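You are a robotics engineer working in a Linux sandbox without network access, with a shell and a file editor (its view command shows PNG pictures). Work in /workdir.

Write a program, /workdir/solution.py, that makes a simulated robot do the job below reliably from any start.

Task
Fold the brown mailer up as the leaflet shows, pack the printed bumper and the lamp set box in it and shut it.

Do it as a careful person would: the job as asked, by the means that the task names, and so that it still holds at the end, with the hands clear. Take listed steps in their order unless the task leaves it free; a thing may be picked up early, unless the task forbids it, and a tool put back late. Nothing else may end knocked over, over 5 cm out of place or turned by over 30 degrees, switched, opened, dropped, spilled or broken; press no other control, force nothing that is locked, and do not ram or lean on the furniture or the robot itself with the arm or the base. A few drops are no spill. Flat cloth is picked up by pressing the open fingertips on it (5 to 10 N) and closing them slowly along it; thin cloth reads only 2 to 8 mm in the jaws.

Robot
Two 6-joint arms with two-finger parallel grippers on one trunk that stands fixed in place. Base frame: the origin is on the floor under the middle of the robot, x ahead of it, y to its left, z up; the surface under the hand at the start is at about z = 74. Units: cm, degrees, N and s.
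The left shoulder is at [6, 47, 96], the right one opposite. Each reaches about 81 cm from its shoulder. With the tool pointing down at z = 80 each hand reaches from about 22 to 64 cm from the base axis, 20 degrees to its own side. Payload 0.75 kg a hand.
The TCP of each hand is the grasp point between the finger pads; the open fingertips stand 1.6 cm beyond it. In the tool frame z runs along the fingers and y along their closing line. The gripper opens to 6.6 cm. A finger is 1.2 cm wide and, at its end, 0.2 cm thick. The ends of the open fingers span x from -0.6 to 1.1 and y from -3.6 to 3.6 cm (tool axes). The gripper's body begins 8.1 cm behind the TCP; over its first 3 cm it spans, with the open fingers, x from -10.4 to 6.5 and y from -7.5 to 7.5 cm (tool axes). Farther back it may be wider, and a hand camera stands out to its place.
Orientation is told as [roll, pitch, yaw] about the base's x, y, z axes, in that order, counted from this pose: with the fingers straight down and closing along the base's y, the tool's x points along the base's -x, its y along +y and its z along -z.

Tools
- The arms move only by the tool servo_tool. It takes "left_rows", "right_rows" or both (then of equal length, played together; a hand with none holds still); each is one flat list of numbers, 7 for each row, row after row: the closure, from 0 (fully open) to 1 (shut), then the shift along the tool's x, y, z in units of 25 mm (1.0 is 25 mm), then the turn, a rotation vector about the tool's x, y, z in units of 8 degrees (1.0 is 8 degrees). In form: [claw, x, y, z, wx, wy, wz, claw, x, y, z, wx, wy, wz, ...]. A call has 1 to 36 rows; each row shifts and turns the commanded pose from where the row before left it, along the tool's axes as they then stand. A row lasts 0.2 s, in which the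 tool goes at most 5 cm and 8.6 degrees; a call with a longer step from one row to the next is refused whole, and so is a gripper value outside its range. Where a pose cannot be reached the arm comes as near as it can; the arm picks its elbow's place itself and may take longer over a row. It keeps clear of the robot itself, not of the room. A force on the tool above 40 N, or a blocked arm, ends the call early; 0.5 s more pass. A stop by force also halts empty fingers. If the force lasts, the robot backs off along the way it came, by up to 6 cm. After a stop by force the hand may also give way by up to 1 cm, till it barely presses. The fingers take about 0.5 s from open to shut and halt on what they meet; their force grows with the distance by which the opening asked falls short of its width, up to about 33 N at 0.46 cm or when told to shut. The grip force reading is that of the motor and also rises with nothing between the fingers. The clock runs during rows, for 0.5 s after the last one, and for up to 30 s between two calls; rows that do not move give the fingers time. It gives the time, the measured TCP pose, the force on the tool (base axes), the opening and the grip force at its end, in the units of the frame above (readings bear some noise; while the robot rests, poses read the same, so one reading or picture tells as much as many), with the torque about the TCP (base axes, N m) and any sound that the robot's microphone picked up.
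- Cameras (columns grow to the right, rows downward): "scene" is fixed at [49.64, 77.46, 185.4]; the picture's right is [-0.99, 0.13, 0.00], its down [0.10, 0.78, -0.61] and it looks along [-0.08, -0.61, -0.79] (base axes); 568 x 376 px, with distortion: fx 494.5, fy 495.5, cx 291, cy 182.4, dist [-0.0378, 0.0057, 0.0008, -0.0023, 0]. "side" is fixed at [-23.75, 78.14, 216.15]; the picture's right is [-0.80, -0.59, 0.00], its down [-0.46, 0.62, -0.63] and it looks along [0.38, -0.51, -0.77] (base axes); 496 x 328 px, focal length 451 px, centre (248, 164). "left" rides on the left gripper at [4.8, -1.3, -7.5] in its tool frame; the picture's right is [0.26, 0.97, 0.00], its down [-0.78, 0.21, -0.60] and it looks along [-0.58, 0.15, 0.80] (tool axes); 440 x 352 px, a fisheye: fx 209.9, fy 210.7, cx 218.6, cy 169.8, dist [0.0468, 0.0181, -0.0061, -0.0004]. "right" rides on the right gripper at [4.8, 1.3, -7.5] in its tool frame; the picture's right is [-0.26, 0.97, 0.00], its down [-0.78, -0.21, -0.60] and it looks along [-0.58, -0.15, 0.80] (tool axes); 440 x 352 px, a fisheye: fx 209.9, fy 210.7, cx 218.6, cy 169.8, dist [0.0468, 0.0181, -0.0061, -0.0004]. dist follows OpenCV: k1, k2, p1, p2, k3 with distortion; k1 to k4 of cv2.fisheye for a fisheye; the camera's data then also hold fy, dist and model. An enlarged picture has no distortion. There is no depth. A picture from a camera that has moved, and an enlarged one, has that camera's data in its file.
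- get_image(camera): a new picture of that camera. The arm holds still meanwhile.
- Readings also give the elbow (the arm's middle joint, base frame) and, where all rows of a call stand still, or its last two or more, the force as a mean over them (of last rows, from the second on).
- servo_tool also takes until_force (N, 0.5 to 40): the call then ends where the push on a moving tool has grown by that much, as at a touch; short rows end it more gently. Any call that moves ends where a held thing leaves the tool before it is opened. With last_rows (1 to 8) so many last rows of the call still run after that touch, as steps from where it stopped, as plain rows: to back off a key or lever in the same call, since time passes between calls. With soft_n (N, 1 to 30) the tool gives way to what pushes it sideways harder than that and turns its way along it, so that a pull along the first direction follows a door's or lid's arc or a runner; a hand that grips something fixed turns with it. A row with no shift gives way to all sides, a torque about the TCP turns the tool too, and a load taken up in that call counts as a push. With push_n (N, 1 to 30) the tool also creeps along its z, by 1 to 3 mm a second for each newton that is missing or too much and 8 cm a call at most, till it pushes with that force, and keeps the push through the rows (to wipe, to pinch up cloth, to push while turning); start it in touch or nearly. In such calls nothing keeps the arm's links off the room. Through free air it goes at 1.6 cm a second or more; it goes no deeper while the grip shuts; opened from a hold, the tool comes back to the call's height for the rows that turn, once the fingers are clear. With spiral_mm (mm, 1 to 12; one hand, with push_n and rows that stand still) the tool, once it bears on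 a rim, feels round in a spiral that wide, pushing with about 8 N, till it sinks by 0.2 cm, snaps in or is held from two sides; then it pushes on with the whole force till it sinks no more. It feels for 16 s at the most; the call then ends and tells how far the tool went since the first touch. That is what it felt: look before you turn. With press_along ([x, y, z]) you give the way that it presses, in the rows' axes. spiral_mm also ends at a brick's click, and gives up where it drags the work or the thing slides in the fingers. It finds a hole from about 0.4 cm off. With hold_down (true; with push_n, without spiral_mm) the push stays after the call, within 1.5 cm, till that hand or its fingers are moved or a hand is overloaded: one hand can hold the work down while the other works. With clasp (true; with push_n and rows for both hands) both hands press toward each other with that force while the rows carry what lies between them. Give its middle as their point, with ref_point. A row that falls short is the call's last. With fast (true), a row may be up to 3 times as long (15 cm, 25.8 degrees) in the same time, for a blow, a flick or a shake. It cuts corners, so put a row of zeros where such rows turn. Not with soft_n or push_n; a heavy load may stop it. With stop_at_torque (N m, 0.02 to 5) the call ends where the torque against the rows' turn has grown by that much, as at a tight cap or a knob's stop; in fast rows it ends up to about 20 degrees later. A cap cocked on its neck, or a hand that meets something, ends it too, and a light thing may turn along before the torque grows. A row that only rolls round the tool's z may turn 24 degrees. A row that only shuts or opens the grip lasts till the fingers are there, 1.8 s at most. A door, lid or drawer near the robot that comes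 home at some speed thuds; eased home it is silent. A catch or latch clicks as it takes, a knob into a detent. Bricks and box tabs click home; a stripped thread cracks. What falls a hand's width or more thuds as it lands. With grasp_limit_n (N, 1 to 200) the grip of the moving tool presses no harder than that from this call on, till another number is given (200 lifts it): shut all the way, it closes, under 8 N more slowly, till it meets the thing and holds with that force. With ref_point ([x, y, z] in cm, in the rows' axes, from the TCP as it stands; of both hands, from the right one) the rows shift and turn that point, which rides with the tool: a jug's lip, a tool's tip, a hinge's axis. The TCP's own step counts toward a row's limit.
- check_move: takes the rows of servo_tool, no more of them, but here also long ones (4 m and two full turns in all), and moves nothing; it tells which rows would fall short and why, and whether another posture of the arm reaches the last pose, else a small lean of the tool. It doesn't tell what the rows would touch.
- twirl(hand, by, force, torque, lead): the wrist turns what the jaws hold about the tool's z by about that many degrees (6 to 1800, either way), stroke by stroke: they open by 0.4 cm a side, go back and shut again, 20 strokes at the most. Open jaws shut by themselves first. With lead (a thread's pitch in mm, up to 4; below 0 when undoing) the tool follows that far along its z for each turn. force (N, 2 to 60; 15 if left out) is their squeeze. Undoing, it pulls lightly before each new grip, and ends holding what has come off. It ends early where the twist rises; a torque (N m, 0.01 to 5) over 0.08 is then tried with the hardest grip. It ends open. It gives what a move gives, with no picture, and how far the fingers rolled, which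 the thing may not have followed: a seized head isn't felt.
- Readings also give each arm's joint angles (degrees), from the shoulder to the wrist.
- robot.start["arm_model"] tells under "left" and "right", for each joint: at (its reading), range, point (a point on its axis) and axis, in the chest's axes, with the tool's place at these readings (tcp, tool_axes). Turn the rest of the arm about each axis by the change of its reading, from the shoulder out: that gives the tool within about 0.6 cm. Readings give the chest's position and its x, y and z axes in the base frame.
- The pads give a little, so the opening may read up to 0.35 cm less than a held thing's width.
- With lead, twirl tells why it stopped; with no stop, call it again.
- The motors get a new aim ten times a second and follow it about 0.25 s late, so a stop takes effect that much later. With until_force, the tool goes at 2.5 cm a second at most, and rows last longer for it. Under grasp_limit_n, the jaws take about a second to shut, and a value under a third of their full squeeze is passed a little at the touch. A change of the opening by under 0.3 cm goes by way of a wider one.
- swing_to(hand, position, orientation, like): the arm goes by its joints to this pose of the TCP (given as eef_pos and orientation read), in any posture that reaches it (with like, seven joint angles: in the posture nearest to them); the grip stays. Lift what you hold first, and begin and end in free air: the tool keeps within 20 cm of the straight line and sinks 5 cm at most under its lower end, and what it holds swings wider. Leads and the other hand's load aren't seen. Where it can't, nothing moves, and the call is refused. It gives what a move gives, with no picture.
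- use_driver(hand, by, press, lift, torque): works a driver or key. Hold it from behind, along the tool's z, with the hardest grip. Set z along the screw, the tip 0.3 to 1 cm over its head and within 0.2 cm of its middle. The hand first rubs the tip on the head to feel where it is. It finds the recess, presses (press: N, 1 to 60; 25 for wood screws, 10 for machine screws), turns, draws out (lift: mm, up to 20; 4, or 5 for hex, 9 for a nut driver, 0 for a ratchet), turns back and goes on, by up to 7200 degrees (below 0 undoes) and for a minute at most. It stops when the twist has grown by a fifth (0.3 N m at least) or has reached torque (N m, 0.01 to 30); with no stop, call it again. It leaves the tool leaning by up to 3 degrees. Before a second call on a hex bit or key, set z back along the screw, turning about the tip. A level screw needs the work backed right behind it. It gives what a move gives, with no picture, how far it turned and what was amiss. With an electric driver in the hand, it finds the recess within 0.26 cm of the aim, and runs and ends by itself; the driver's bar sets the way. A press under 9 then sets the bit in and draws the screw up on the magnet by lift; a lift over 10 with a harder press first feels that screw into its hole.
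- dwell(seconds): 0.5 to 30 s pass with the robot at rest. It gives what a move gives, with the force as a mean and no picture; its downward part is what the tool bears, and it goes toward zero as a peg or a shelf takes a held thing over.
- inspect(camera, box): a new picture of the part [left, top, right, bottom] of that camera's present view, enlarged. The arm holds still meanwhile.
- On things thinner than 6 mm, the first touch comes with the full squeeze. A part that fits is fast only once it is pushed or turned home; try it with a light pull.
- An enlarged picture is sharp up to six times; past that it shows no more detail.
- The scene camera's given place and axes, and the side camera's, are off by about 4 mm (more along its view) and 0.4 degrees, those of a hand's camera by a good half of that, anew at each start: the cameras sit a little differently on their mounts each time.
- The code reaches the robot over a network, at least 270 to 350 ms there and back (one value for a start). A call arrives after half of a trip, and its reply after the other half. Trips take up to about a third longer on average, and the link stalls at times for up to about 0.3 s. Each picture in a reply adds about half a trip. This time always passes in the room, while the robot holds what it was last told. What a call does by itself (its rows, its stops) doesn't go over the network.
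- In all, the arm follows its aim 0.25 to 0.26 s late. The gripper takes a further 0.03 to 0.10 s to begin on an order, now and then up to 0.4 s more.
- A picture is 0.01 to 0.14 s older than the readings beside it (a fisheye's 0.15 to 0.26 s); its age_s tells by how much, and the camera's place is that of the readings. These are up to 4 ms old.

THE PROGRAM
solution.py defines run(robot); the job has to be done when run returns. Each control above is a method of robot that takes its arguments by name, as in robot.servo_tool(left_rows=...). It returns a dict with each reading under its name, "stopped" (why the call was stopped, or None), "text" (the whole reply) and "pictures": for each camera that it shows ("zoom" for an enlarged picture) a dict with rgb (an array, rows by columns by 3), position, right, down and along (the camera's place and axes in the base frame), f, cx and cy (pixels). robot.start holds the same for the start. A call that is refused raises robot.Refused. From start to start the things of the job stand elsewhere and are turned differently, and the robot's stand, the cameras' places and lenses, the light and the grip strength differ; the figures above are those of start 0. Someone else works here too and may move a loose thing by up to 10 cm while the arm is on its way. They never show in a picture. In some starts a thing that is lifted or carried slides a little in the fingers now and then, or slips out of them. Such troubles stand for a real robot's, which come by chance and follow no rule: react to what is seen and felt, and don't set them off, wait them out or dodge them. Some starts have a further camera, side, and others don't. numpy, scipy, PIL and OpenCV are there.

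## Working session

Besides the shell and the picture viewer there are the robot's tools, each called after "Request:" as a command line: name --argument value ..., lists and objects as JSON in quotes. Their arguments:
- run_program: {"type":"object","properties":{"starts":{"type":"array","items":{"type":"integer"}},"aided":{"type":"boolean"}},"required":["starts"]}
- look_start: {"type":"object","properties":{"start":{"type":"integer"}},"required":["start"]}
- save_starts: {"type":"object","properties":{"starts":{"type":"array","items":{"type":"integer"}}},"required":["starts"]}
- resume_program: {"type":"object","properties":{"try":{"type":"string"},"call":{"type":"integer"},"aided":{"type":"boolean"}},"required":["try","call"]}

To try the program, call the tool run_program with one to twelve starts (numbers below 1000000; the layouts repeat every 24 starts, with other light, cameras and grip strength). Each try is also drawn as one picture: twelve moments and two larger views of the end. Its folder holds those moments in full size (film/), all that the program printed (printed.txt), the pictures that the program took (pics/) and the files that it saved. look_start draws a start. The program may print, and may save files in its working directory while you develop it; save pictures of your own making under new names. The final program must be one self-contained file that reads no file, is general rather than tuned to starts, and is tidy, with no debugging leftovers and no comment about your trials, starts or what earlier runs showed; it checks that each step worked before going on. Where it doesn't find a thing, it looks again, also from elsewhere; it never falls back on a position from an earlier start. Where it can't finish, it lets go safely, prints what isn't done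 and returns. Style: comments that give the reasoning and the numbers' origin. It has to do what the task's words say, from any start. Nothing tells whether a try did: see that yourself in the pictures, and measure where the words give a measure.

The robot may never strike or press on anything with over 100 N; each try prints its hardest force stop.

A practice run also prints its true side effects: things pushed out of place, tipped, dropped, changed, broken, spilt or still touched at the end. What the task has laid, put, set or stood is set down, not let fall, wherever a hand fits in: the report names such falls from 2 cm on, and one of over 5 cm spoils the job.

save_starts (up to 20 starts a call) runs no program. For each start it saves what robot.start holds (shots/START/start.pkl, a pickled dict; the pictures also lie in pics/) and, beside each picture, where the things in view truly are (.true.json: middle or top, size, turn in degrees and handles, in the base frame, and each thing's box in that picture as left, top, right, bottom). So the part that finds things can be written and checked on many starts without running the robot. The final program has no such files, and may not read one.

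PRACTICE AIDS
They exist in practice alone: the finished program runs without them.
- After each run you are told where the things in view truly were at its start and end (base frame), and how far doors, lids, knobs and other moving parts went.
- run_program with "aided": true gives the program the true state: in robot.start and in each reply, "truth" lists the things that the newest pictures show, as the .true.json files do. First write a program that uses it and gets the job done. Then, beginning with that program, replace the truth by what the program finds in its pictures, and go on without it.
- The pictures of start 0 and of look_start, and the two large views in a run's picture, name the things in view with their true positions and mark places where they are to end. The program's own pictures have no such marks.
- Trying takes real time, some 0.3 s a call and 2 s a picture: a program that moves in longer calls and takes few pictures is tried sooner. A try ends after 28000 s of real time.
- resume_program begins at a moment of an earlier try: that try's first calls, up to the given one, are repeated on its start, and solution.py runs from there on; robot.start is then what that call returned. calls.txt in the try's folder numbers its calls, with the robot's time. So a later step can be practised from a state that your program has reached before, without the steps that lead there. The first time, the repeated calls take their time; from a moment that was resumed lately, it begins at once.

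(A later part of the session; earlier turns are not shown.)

```bash
cd /workdir && wc -l src/*.py
```

```text
  233 src/a_core.py
  340 src/b_see.py
  387 src/c_fold.py
  307 src/d_shut.py
  106 src/e_job.py
 1373 total
```

```bash
cd /workdir && cat src/a_core.py src/b_see.py
```

```text
"""Folds the brown mailer as its leaflet shows, packs the printed bumper and the lamp set box in it and shuts it.

Units are cm, degrees, N and s. The mailer's frame has its origin on the table under the middle of the base panel, X toward
the lid and Y to the left. The mailer is first slid square in front of the robot, lid away, where both hands reach it alike;
so way points are written for the left hand and mirrored for the right one. At each fold one hand holds and the other folds.

A crease keeps only a little over half of a fold, so each panel is folded far past the angle at which it is to stay.
"""
import re

import cv2
import numpy as np
from scipy.spatial.transform import Rotation as Rot

# ---------------------------------------------------------------------------------------------------------------- arms

SIDE = {'left': 1, 'right': -1}
OTHER = {'left': 'right', 'right': 'left'}
TABLE = 74.0
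OPEN = 6.6
DOWN = np.diag([-1., 1., -1.])          # the tool's axes at orientation [0, 0, 0]
TIP = np.array([0.25, 0., 1.6])         # the middle of the finger ends, in the tool frame
# From the arm model: shoulder to elbow, elbow to wrist, wrist to TCP, and the angle by which the elbow is set forward.
UPPER, FORE, HAND, CRANK = 30.59, 30.0, 19.97, 11.31
# Friction makes each joint trail its command by about this much, and the shoulder sags; both are added to the commands.
PLAY = np.array([0.22, 1.15, 0.5, 0.3, 0.35, 0.3])
SAG = np.array([0., -0.2, 0., 0., 0., 0.])


def rot(axes, angles):
    return Rot.from_euler(axes, angles, degrees=True).as_matrix()


def unit(v):
    return np.asarray(v, float) / np.linalg.norm(v)


def angle_of(R):
    return np.degrees(Rot.from_matrix(R).magnitude())


def wrap(deg):
    return (deg + 180) % 360 - 180


def polar(r, deg):
    return r * np.cos(np.radians(deg)), r * np.sin(np.radians(deg))


def ik(hand, tip, R):
    """The six joint angles for a pose of the fingertips, and the wrist's distance from the shoulder."""
    s = SIDE[hand]
    w = tip - R @ TIP - HAND * R[:, 2] - [6., 47. * s, 96.]
    azimuth, far = np.arctan2(w[1], w[0]), np.linalg.norm(w)
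    d = min(far, UPPER + FORE - 1e-3)
    line = np.arctan2(np.hypot(w[0], w[1]), w[2])
    upper = line - np.arccos((UPPER**2 + d**2 - FORE**2) / (2 * UPPER * d))
    fore = line + np.arccos((FORE**2 + d**2 - UPPER**2) / (2 * FORE * d))
    wrist = Rot.from_matrix(Rot.from_euler('ZY', [azimuth, fore]).as_matrix().T @ R).as_euler('ZYZ', degrees=True)
    shoulder = np.degrees(upper) - CRANK
    return np.array([-s * np.degrees(azimuth), shoulder, np.degrees(fore) - shoulder, -s * wrist[0], wrist[1], -s * wrist[2]]), far


def fk(hand, q):
    s = SIDE[hand]
    azimuth, upper, fore = np.radians([-s * q[0], q[1] + CRANK, q[1] + q[2]])
    out, up = UPPER * np.sin(upper) + FORE * np.sin(fore), UPPER * np.cos(upper) + FORE * np.cos(fore)
    wrist = np.array([6 + out * np.cos(azimuth), 47 * s + out * np.sin(azimuth), 96 + up])
    R = Rot.from_euler('ZY', [azimuth, fore]).as_matrix() @ rot('ZYZ', [-s * q[3], q[4], -s * q[5]])
    return wrist + HAND * R[:, 2] + R @ TIP, R


def attitude(hand, heading, back, out, roll):
    s = SIDE[hand]
    return rot('ZYX', [heading, back, -s * out]) @ rot('Z', s * roll) @ DOWN


def P(x, y, z, back=0., out=0., roll=0., gap=OPEN, jaw=0):
    """A way point for the fingertips.

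    back leans the hand toward the lid and out toward its own side. At roll 0 and -180 the fingers close along Y; at -90 and
    90 they close along X, with the hand camera outward and inward. gap is the opening. The point is the middle between the
    fingers or, with jaw = 1 or -1, the pad of one of them, which then stays put while the opening changes.
    """
    return np.array([x, y, z, back, out, roll, gap, jaw], float)


class Arms:
    """Turns way points into servo rows, allowing for the arms' friction and for the errors that the cameras have shown."""

    def __init__(self, robot):
        self.robot, self.reply, self.clicks, self.carrying = robot, robot.start, 0, False
        self.origin, self.heading = np.array([35., 0., TABLE]), 0.
        # For each hand: the goal (tip, heading, back, out, roll, gap), the pose last commanded, the side of its play on
        # which each joint stands, and the errors (6 joint zeros, 3 of the shoulder's place, 6 of the camera's mount).
        self.goal, self.sent, self.slack, self.error = {}, {}, {}, {}
        for hand in SIDE:
            self.goal[hand] = np.r_[np.zeros(7), self.reply[hand + '_width']]
            self.error[hand] = np.zeros(15)
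            self.restart(hand)

    def call(self, name, **args):
        reply = getattr(self.robot, name)(**args)
        if 'left_eef_pos' in reply:
            self.reply = reply
        self.clicks += 'click' in reply['text']
        return reply

    def raw(self, hand):
        R = rot('xyz', self.reply[hand + '_orientation']) @ DOWN
        return np.array(self.reply[hand + '_eef_pos']) + R @ TIP, R

    def read(self, hand):
        """The pose of the fingertips, corrected by the arm's errors."""
        (tip, R), error = self.raw(hand), self.error[hand]
        q = ik(hand, tip, R)[0]
        (p0, R0), (p1, R1) = fk(hand, q), fk(hand, q + error[:6])
        return tip + p1 - p0 + error[6:9], R1 @ R0.T @ R

    def restart(self, hand):
        """After a stop the robot commands the measured pose, so the goal is set to it too."""
        self.sent[hand], (tip, R) = self.raw(hand), self.read(hand)
        s, g = SIDE[hand], self.goal[hand]
        back, out, roll = Rot.from_matrix(rot('Z', -g[3]) @ R @ DOWN).as_euler('YXZ', degrees=True)
        self.goal[hand] = np.r_[tip, g[3], back, -s * out, wrap(s * roll - g[6]) + g[6], g[7]]
        self.slack[hand] = np.zeros(6)

    def settle(self, hand):
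        """In free air: takes the gap between reading and goal as an error in the command last sent."""
        tip, R = self.read(hand)
        goal_tip, goal_R = self.pose(hand, self.goal[hand])
        p, sent_R = self.sent[hand]
        self.sent[hand] = p + tip - goal_tip, R @ goal_R.T @ sent_R

    def world(self, p):
        return self.origin + rot('Z', self.heading) @ np.asarray(p, float)

    def local(self, p):
        return (np.asarray(p, float) - self.origin) @ rot('Z', self.heading)

    def resolve(self, hand, p, frame=None):
        s, (origin, heading) = SIDE[hand], frame or (self.origin, self.heading)
        R = attitude(hand, heading, *p[3:6])
        tip = origin + rot('Z', heading) @ [p[0], s * p[1], p[2]] - s * p[7] * p[6] / 2 * R[:, 1]
        return np.r_[tip, heading, p[3:7]]

    def pose(self, hand, goal):
        return goal[:3], attitude(hand, *goal[3:7])

    def lag(self, hand):
        """How far the hand is held off its goal. The arm is a spring, so this tells of a touch better than the force does."""
        return rot('Z', -self.heading) @ (self.read(hand)[0] - self.goal[hand][:3]) * [1, SIDE[hand], 1]

    def width(self, hand):
        return self.reply[hand + '_width']

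    def move(self, paths, speed=12., turn=40., frame=None, **options):
        """Runs the hands' way points together, in the mailer's frame or another (origin, heading); False if it was stopped."""
        steps = {h: [] for h in paths}
        at = {h: self.goal[h] for h in paths}
        for i in range(max(len(path) for path in paths.values())):
            to = {h: self.resolve(h, path[min(i, len(path) - 1)], frame) for h, path in paths.items()}
            seconds = max(max(np.linalg.norm(d[:3]) / speed, np.linalg.norm(d[3:7]) / turn, abs(d[7]) / 10)
                          for d in (to[h] - at[h] for h in paths))
            n = max(1, int(np.ceil(seconds / 0.2 - 1e-6)))
            for h in paths:
                steps[h] += [at[h] + (to[h] - at[h]) * (j + 1) / n for j in range(n)]
            at = to
        return self.follow(steps, **options)

    def go(self, hand, path, *pace, **options):
        return self.move({hand: path}, *pace, **options)

    def both(self, path, *pace, **options):
        return self.move({hand: path for hand in SIDE}, *pace, **options)

    def step(self, hand, moves, *pace, **options):
        """Way points (x, z, gap) counted from the hand's present goal, in its present attitude."""
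        g = self.goal[hand]
        return self.go(hand, [P(x, 0, z, *g[4:7], gap) for x, z, gap in moves], *pace, frame=(g[:3], g[3]), **options)

    def follow(self, steps, **options):
        rows, step_of_row = {h: [] for h in steps}, []
        joints = {h: ik(h, self.goal[h][:3] - self.error[h][6:9], self.pose(h, self.goal[h])[1])[0] for h in steps}
        for i in range(len(next(iter(steps.values())))):
            aim = {}
            for h in steps:
                tip, R = self.pose(h, steps[h][i])
                q = ik(h, tip - self.error[h][6:9], R)[0]
                # A joint's play is taken up in the way that it turns; under 0.08 degrees a row, only in part.
                self.slack[h] = np.clip(self.slack[h] + (q - joints[h]) / 0.08, -1, 1)
                joints[h], aim[h] = q, fk(h, q - self.error[h][:6] + self.slack[h] * PLAY + SAG)
            # A row may take 5 cm and 8.6 degrees at the most.
            n = int(np.ceil(max(max(np.linalg.norm(aim[h][0] - self.sent[h][0]) / 4.6,
                                    angle_of(self.sent[h][1].T @ aim[h][1]) / 8.4, 1) for h in steps)))
            step_of_row += [i] * n
            for h in steps:
                (p0, R0), (p1, R1) = self.sent[h], aim[h]
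                twist = Rot.from_matrix(R0.T @ R1).as_rotvec() / n
                for j in range(1, n + 1):
                    p, R = self.sent[h]
                    next_p, next_R = p0 + (p1 - p0) * j / n, R0 @ Rot.from_rotvec(twist * j).as_matrix()
                    shift = R.T @ (next_p - next_R @ TIP - p + R @ TIP)
                    rows[h].append([np.clip(1 - steps[h][i][7] / OPEN, 0, 1), *(shift / 2.5), *(np.degrees(twist) / 8)])
                    self.sent[h] = next_p, next_R
                self.goal[h] = steps[h][i]
        for i in range(0, len(step_of_row), 36):
            reply = self.call('servo_tool', **{h + '_rows': [float(v) for row in rows[h][i:i + 36] for v in row] for h in rows}, **options)
            if reply['stopped'] or 'short' in reply['text']:
                for h in SIDE:
                    self.restart(h)
                # Card that slides out from between the fingers ends a call too; that is no trouble unless a thing is carried.
                slid = re.search(r'row (\d+).*left the tool', reply['stopped'] or '')
                if not slid or self.carrying:
                    return False
                done = step_of_row[min(i + int(slid[1]), len(step_of_row)) - 1]
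                return self.follow({h: path[done:] for h, path in steps.items()}, **options)
        return True

    def press(self, hand, newton):
        """Presses straight down, and keeps pressing while the other hand works."""
        along = self.sent[hand][1].T @ [0., 0., -1.]
        claw = float(np.clip(1 - self.goal[hand][7] / OPEN, 0, 1))
        self.call('servo_tool', **{hand + '_rows': [claw, 0, 0, 0, 0, 0, 0] * 8}, push_n=newton,
                  press_along=[float(v) for v in along], hold_down=True)

    def relax(self, hand):
        """Ends a press: a stop on force sets the command to the measured pose, so the load goes without a sideways jerk."""
        self.restart(hand)
        self.step(hand, [(0, -1.2, self.goal[hand][7])], 2, until_force=1)

    def wait(self, seconds):
        self.call('dwell', seconds=seconds)


# -------------------------------------------------------------------------------------------------------------- seeing

# The left half of the die line, traced from the flat mailer (card 0.3 thick). All folding paths are laid out from it.
EDGES = {
    'front': [[(-10.9, 1.1), (-10.9, 8.5)]],
    'front ear': [[(-10.62, 8.7), (-10.62, 10.75), (-9.07, 13.15), (-5.87, 13.15)]],
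    'back ear': [[(5.87, 13.15), (9.07, 13.15), (10.62, 10.75), (10.62, 8.7)]],
    'flap': [[(-5.25, 13.4), (-5.25, 14.7)], [(-4.84, 15.0), (-4.54, 20.85), (-1.0, 20.85)],
             [(1.0, 20.85), (4.54, 20.85), (4.84, 15.0)], [(5.25, 14.7), (5.25, 13.4)]],
    'lid': [[(11.8, 9.4), (12.77, 10.6), (14.16, 11.7), (15.44, 12.52), (18.46, 12.52), (20.1, 7.8)],
            [(21.0, 7.15), (23.66, 7.15), (25.3, 6.5), (25.96, 4.85), (25.96, 0.)]],
}
CREASES = {
    'base': [[(-5.15, 0.), (-5.15, 8.5)], [(5.15, 0.), (5.15, 8.5)], [(-5.0, 8.82), (-1.4, 8.82)], [(1.4, 8.82), (5.0, 8.82)]],
    'front ear': [[(-10.5, 8.5), (-5.6, 8.5)], [(-5.35, 8.9), (-5.35, 12.8)]],
    'back ear': [[(10.5, 8.5), (5.6, 8.5)], [(5.35, 8.9), (5.35, 12.8)]],
    'flap': [[(-4.8, 14.97), (4.8, 14.97)]],
    'lid': [[(10.93, 0.), (10.93, 7.7)], [(20.9, 0.), (20.9, 7.1)], [(11.4, 7.7), (20.0, 7.7)]],
    'slot': [[(-1.0, 8.13), (1.0, 8.13)]],
}
CUT, CREASE, CORNER = 0, 1, 2

# The two things as seen from above (the bumper without its thin ends), and their height.
BUMPER, LAMP = 'printed bumper', 'lamp set box'
SIZE = {BUMPER: (10.6, 2.4), LAMP: (7.0, 4.2)}
THICK = 1.75


def chopped(a, b, normal, kind):
    """A line in pieces of about 1.6 cm: rows of middle (3), half length vector (3), normal toward the brighter side (3), kind."""
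    a, b = np.array(a, float), np.array(b, float)
    n = max(1, round(np.linalg.norm(b - a) / 1.6))
    return [np.r_[a + (b - a) * (i + 0.5) / n, (b - a) / n / 2, normal, kind] for i in range(n)]


def pieces(parts=None):
    """The die line of those parts, (name, side), that still lie flat."""
    rows = []
    for kind, table in ((CUT, EDGES), (CREASE, CREASES)):
        for part, s in ((part, s) for part in table for s in (1, -1) if parts is None or (part, s) in parts):
            for line in table[part]:
                for (ax, ay), (bx, by) in zip(line, line[1:]):
                    rows += chopped([ax, s * ay, 0.3], [bx, s * by, 0.3], unit([ay - by, s * (bx - ax), 0]), kind)
    return np.array(rows).reshape(-1, 10)


def tray_lines(s):
    """The folded tray seen from side s. Light comes from above, so its upright faces are darker than all round them."""
    rows = chopped([-5, 8.9 * s, 0], [5, 8.9 * s, 0], [0, s, 0], CORNER) + chopped([-5, 8.95 * s, 6], [5, 8.95 * s, 6], [0, -s, 0], CORNER)
    for end in (1, -1):
        rows += chopped([5.3 * end, 8.95 * s, 0.2], [5.4 * end, 8.95 * s, 5.8], [end, 0, 0], CORNER)
    rows += chopped([-4.4, -8 * s, 0.35], [4.4, -8 * s, 0.35], [0, s, 0], CORNER)
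    return np.array(rows + chopped([-4.6, -8 * s, 6.1], [4.6, -8 * s, 6.1], [0, -s, 0], CORNER))


def placed(lines, origin, heading):
    R = rot('Z', heading)
    return np.c_[lines[:, :3] @ R.T + origin, lines[:, 3:6] @ R.T, lines[:, 6:9] @ R.T, lines[:, 9]]


def grid(centre, cell, n):
    offsets = np.arange(-n, n + 1) * cell
    return np.stack(np.meshgrid(centre[0] + offsets, centre[1] + offsets, [TABLE], indexing='ij'), -1)[:, :, 0]


class View:
    """One picture with its camera; points are in the base frame."""
< truncated lines 303-341 >
... (lines[:, 5] == 0)]
        rim = int(np.hypot(lines[:, 0], lines[:, 1]).max() / cell) + 2
        plan = grid(centre, cell, n + rim)
        slopes, maps, best = {}, {}, (-np.inf, None, None)
        for z in np.unique(lines[:, 2]):
            pixels = self.project(plan + [0, 0, z])
            clear = cv2.erode(self.sample(self.clear, pixels), np.ones((3, 3))) > 0.99
            slopes[z] = np.array(np.gradient(cv2.GaussianBlur(self.sample(self.light, pixels), (0, 0), 1.2))) * clear
        for heading in headings:
            total = np.zeros((2 * n + 1, 2 * n + 1), np.float32)
            for z, line in zip(lines[:, 2], placed(lines, 0, heading)):
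                key = z, int(round(np.degrees(np.arctan2(line[7], line[6])) / 15)) % 24
                if key not in maps:
                    gx, gy = slopes[z]
                    c, s = polar(1, 15 * key[1])
                    maps[key] = cv2.dilate(np.tanh((c * gx + s * gy - abs(c * gy - s * gx)) / 0.03).astype(np.float32), np.ones((3, 3)))
                i, j = np.round(line[:2] / cell).astype(int) + rim
                total += maps[key][i:i + 2 * n + 1, j:j + 2 * n + 1]
            i, j = np.unravel_index(cv2.blur(total, (3, 3)).argmax(), total.shape)
            if total[i, j] / len(lines) > best[0]:
                best = total[i, j] / len(lines), plan[i + rim, j + rim], float(heading)
        return best

    def spot(self, item, centre, reach):
        """The best match (score, centre, direction of the long side) for a thing's coloured outline within reach of centre."""
        red, green, blue = np.moveaxis(np.log(cv2.GaussianBlur(self.rgb, (0, 0), 0.7) + 6), 2, 0)
        # The bumper is yellow; the lamp set box is blue with a yellow band, and white in its print and where it glares.
        # Colours count from that of the wood, which takes out the camera's cast.
        beyond_wood = lambda layer: layer - np.median(layer[self.clear > 0.5])
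        cool = blue - (red + green) / 2
        yellow = np.clip((beyond_wood(green - blue - 1.2 * (red - green)) - 0.1) / 0.25, 0, 1) * (beyond_wood(red) > -1.2)
        # White counts only in a near search, since the leaflets farther off are white too.
        white = np.clip((beyond_wood(cool) - 0.12) / 0.12, 0, 1) * (beyond_wood(blue) > 0.2) * (reach < 20)
        blue = np.clip((beyond_wood(cool) - 0.3) / 0.25, 0, 1) * (cool > 0.05)
        corners = np.array([[1, 1], [1, -1], [-1, -1], [-1, 1]]) * SIZE[item] / 2
        axes = np.arange(0, 180, 12.)
        for cell in (0.4, 0.12):
            rim = int(8.5 / cell)
            plan = grid(centre, cell, int(reach / cell) + rim) + [0, 0, THICK / 2]
            y, w, b = (self.sample(layer, self.project(plan)) for layer in (yellow, white, blue))
            if item == LAMP:
                mixed = cv2.morphologyEx(np.max([y, w, b], 0), cv2.MORPH_CLOSE, np.ones((int(1 / cell) | 1,) * 2))
                colour = mixed * np.clip(8 * cv2.GaussianBlur(b, (0, 0), 2 / cell), 0, 1)
            else:
                colour = y
            # Seen aslant, the sides smear the outline along the line of sight.
            smear = (cell < 0.2) * (np.asarray(centre)[:2] - self.place[:2]) / (self.place[2] - TABLE) * THICK / 2
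            best = -np.inf, centre, 0.
            for axis in axes:
                outline = corners @ rot('Z', axis)[:2, :2].T
                hull = cv2.convexHull(np.round((np.r_[outline + smear, outline - smear][:, ::-1] / cell + rim) * 16).astype(np.int32))
                inside = cv2.fillConvexPoly(np.zeros((2 * rim + 1,) * 2, np.uint8), hull, 255, cv2.LINE_AA, 4) / np.float32(255)
                ring = cv2.dilate(inside, cv2.getStructuringElement(cv2.MORPH_ELLIPSE, (int(2.8 / cell) | 1,) * 2)) - inside
                score = cv2.matchTemplate(colour, inside / inside.sum() - ring / ring.sum(), cv2.TM_CCORR)
                i, j = np.unravel_index(score.argmax(), score.shape)
                if score[i, j] > best[0]:
                    best = float(score[i, j]), plan[i + rim, j + rim], axis
            centre, reach, axes = best[1], 1.5, best[2] + np.arange(-16, 17, 2.)
        return best

    def shift(self, change, pivot):
        """Turns the camera about the pivot and shifts it."""
        R = Rot.from_rotvec(change[3:]).as_matrix()
        self.place, self.axes = pivot + R @ (self.place - pivot) + change[:3], R @ self.axes

    def evidence(self, lines, reach):
        """For each piece: how much the picture looks like it at each pixel step across it, and where that can be told."""
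        middle, half, normal, crease = lines[:, :3], lines[:, 3:6], lines[:, 6:9], lines[:, 9] == CREASE
        # Of a cut edge that faces the camera, the foot is what stands out against the table.
        facing = ((self.place - middle) * normal).sum(1) > 0
        middle = middle - np.outer(facing & (lines[:, 9] == CUT), [0, 0, 0.3])
        at = self.project(middle)
        along = (self.project(middle + half) - self.project(middle - half)) / 2
        across = along[:, ::-1] * [1, -1] / (np.linalg.norm(along, axis=1)[:, None] + 1e-9)
        scale = ((self.project(middle + 0.1 * normal) - at) * across).sum(1) * 10
        across, scale = across * np.sign(scale)[:, None], abs(scale)
        steps = np.arange(-reach - 8, reach + 9.)
        strip = at[:, None, None] + steps[:, None, None] * across[:, None, None] + np.linspace(-0.9, 0.9, 7)[:, None] * along[:, None, None]
        profile, clear = self.sample(self.light, strip).mean(2), self.sample(self.clear, strip).min(2) > 0.99
        index = np.arange(8, len(steps) - 8)
        width = np.where(crease, np.clip(np.round(0.5 * scale), 2, 8), np.clip(np.round(0.1 * scale), 1, 3)).astype(int)[:, None]
        row = np.arange(len(lines))[:, None]
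        inner, here, outer = profile[row, index - width], profile[row, index], profile[row, index + width]
        red = cv2.blur(self.sample(self.red, strip).mean(2), (3, 1))
        # A cut or corner is a step in brightness (some 12 %) and redness; a crease is a dark groove (some 5 %).
        step = (outer - inner) / 0.12 + (red[:, index - 3] - red[:, index + 3]) * 45
        strength = np.where(crease[:, None], ((inner + outer) / 2 - here - 0.25 * abs(inner - outer)) / 0.05, step)
        valid = clear[row, index - width] & clear[row, index + width] & (scale[:, None] > 1.5)
        # A strong edge saturates the tanh over several pixels; its share of the nearby peak keeps it sharp.
        peak = cv2.dilate(strength, np.ones((1, 9)))
        share = np.where(peak > 1, np.clip(strength / np.maximum(peak, 1), 0.3, 1), 1)
        return np.tanh(strength) * share * valid, valid, middle, at, across

    def register(self, lines, pivot, doubt):
        """Moves the camera till the lines lie on their images.

        Returns the move (shift, turn about the pivot), its information matrix, and the mean evidence and count of the pieces in sight.
        """
        rng, prior = np.random.default_rng(0), np.linalg.inv(doubt)
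        total, cov = np.zeros(6), doubt
        for blur, reach, tries in ((4., 45, 4000), (2.5, 25, 1200), (1.2, 12, 600), (0.6, 8, 400)):
            strength, valid, middle, at, across = self.evidence(lines, reach)
            moves = [np.eye(3)[i] + 0 * middle for i in range(3)] + [np.cross(np.eye(3)[i], middle - pivot) for i in range(3)]
            slope = np.stack([((self.project(middle - 0.002 * m) - at) * across).sum(1) / 0.002 for m in moves], 1)
            gain = cv2.GaussianBlur(np.maximum(strength, -0.2).astype(np.float32), (0, 1), blur) * max(1, blur / 1.5)
            gain[:, [0, -1]] = 0
            mean, row = np.zeros(6), np.arange(len(lines))
            for _ in range(6):
                # Cross-entropy search: the best few per cent of the drawn moves give the next draw.
                trial = rng.multivariate_normal(mean, cov, tries)
                place = np.clip(np.round(trial @ slope.T).astype(int) + reach, 0, 2 * reach)
                score = gain[row, place].sum(1) - 0.25 * ((total + trial) @ prior * (total + trial)).sum(1)
                best = trial[np.argsort(-score)[:max(25, tries // 60)]]
                mean, cov = best.mean(0), np.cov(best.T) * 1.3 + 1e-12 * np.eye(6)
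            self.shift(mean, pivot)
            pivot, total = pivot + mean[:3], total + mean
            seen = valid[:, reach]
            cov = np.linalg.inv(slope[seen].T @ slope[seen] / (max(1, seen.sum()) * (0.6 * blur)**2) + 4 * prior)
        strength, valid = (table[:, 3:-3] for table in self.evidence(lines, 4)[:2])
        found = slope[strength.max(1) > 0.5]
        return total, found.T @ found / 1.5**2, strength.max(1).sum() / max(1, valid[:, 1].sum()), int(valid[:, 1].sum())


# Standard deviations of an arm's errors, sized to the stated millimetres and 2 to 6 degrees at the fingertips: joint zeros,
# shoulder place, camera place, camera turn (rad). SCATTER is what changes from posture to posture besides (cm, rad).
ARM_DOUBT = np.r_[1, 1, 1, 3, 1.5, 1.5, [0.6] * 3, [0.2] * 3, [0.005] * 3]
SCATTER = np.diag(np.r_[[0.12] * 3, [0.006] * 3]**2)


class Eyes(Arms):
    """Learns the arms' errors and the mailer's pose together (a Kalman filter) from hand camera pictures of the die line."""

    def __init__(self, robot):
        super().__init__(robot)
        self.doubt = np.diag(np.r_[ARM_DOUBT, ARM_DOUBT, 1, 1, 2]**2)
        # How far the mailer is folded: the parts that still lie flat, boxes round those that stand, and whether it is a tray.
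        self.lying = {(part, s) for part in (*EDGES, *CREASES) for s in (1, -1)}
        self.standing, self.tray = [], False

    def unsure(self, cm, deg):
        self.doubt[30:, 30:] += np.diag([cm, cm, deg])**2

    def view(self, hand, picture=None):
        view = View(picture or self.call('get_image', camera=hand)['pictures'][hand])
        (raw_tip, raw_R), (tip, R), mount = self.raw(hand), self.read(hand), self.error[hand][9:]
        turn = R @ Rot.from_rotvec(mount[3:]).as_matrix() @ raw_R.T
        view.place, view.axes = tip + turn @ (view.place - raw_tip) + R @ mount[:3], turn @ view.axes
        return view

    def fixed_views(self):
        cameras = [name for name in ('scene', 'side') if name in self.robot.start['pictures']]
        return [View(self.call('get_image', camera=name)['pictures'][name]) for name in cameras]

    def in_sight(self, view):
        """The mailer's lines that this camera should see, as far as it has been folded."""
        eye = self.local(view.place)
        s = np.sign(eye[1])
        if self.tray:
            return tray_lines(s)
        lines = pieces(self.lying)
        for low, high in self.standing:
            ray = eye - lines[:, :3]
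            ends = np.sort([(low - lines[:, :3]) / ray, (high - lines[:, :3]) / ray], 0)
            lines = lines[np.maximum(ends[0].max(1), 0) > np.minimum(ends[1].min(1), 1)]
        if len(self.standing) < 2:
            return lines
        # With both walls up, their dark feet tell more than the far flap, which the other hand hides.
        ends = (-6, 8.3) if len(self.standing) == 2 else (-5, 2)
        feet = [row for end in (1, -1) for row in chopped([5 * end, ends[0] * s, 0.3], [5 * end, ends[1] * s, 0.3], [-end, 0, 0], CORNER)]
        return np.r_[lines[lines[:, 1] * s > 0], feet]

    def match(self, hand, picture):
        """Fits the mailer to a hand's picture: quality, count of lines, the camera's move, its information and its derivatives."""
        view, (tip, R) = self.view(hand, picture), self.read(hand)
        q, first = ik(hand, tip, R)[0], 15 * (hand == 'right')
        p0, R0 = fk(hand, q)
        H = np.zeros((6, 33))
        for i in range(6):
            p1, R1 = fk(hand, q + 0.1 * np.eye(6)[i])
            H[:, first + i] = 10 * np.r_[p1 - p0, Rot.from_matrix(R1 @ R0.T).as_rotvec()]
        H[:3, first + 6:first + 9], H[:3, first + 9:first + 12], H[3:, first + 12:first + 15] = np.eye(3), R, R
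        H[:2, 30:32], H[:, 32] = -np.eye(2), -np.radians(np.r_[np.cross([0, 0, 1], tip - self.origin), 0, 0, 1])
        lines = placed(self.in_sight(view), self.origin, self.heading)
        move, information, quality, count = view.register(lines, tip, 4 * (H @ self.doubt @ H.T + SCATTER))
        return quality, count, move, information, H

    def look(self, hand, picture):
        for _ in range(3):
            quality, count, move, information, H = self.match(hand, picture)
            # Wood grain and shadows alone give a quality of up to about 0.45; the tray's strong corners give nearly 1.
            if quality < (0.8 if self.tray else 0.55) or count < 15:
                return False
            expected = H @ self.doubt @ H.T + SCATTER
            blur = SCATTER + np.linalg.inv(information + 1e-3 * np.linalg.inv(expected))
            # A change of twice its expected square (6) means that the mailer has moved, not the arm; it is then fitted anew.
            moved = move @ np.linalg.solve(expected + blur, move) > 12
            if moved:
                self.unsure(4, 10)
            gain = self.doubt @ H.T @ np.linalg.inv(H @ self.doubt @ H.T + blur)
            change, self.doubt = gain @ move, self.doubt - gain @ H @ self.doubt
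            self.error = {'left': self.error['left'] + change[:15], 'right': self.error['right'] + change[15:30]}
            self.origin, self.heading = self.origin + np.r_[change[30:32], 0], self.heading + change[32]
            if not moved:
                break
            self.unsure(1.5, 5)
        return True

    def adopt(self, guesses, pictures):
        """Takes that one of the guessed poses (origin, heading) which the hands' pictures bear out best, if any."""
        before = self.origin, self.heading, self.doubt.copy()
        self.unsure(1.5, 4)

        def support(guess):
            self.origin, self.heading = guess
            return sum(max(0, quality - 0.45) * count for quality, count, *_ in (self.match(*pair) for pair in pictures.items()))
        self.origin, self.heading = max(guesses, key=support)
        if any([self.look(*pair) for pair in pictures.items()]):
            return True
        self.origin, self.heading, self.doubt = before
        return False

    def pictures(self, *hands):
        return {hand: self.call('get_image', camera=hand)['pictures'][hand] for hand in hands}

    def refresh(self, *hands, cm=0.6, deg=2.):
        """Brings the mailer's pose up to date; where it is not as expected, it is searched for within 14 cm."""
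        pictures = self.pictures(*hands)
        self.unsure(cm, deg)
        if any([self.look(*pair) for pair in pictures.items()]):
            return True
        views = [self.view(*pair) for pair in pictures.items()] + self.fixed_views()
        guesses = [view.search(self.in_sight(view), self.origin, 14, self.heading + np.arange(-45, 46, 3.))[1:] for view in views]
        return self.adopt(guesses + [(self.origin, self.heading)], pictures)
```

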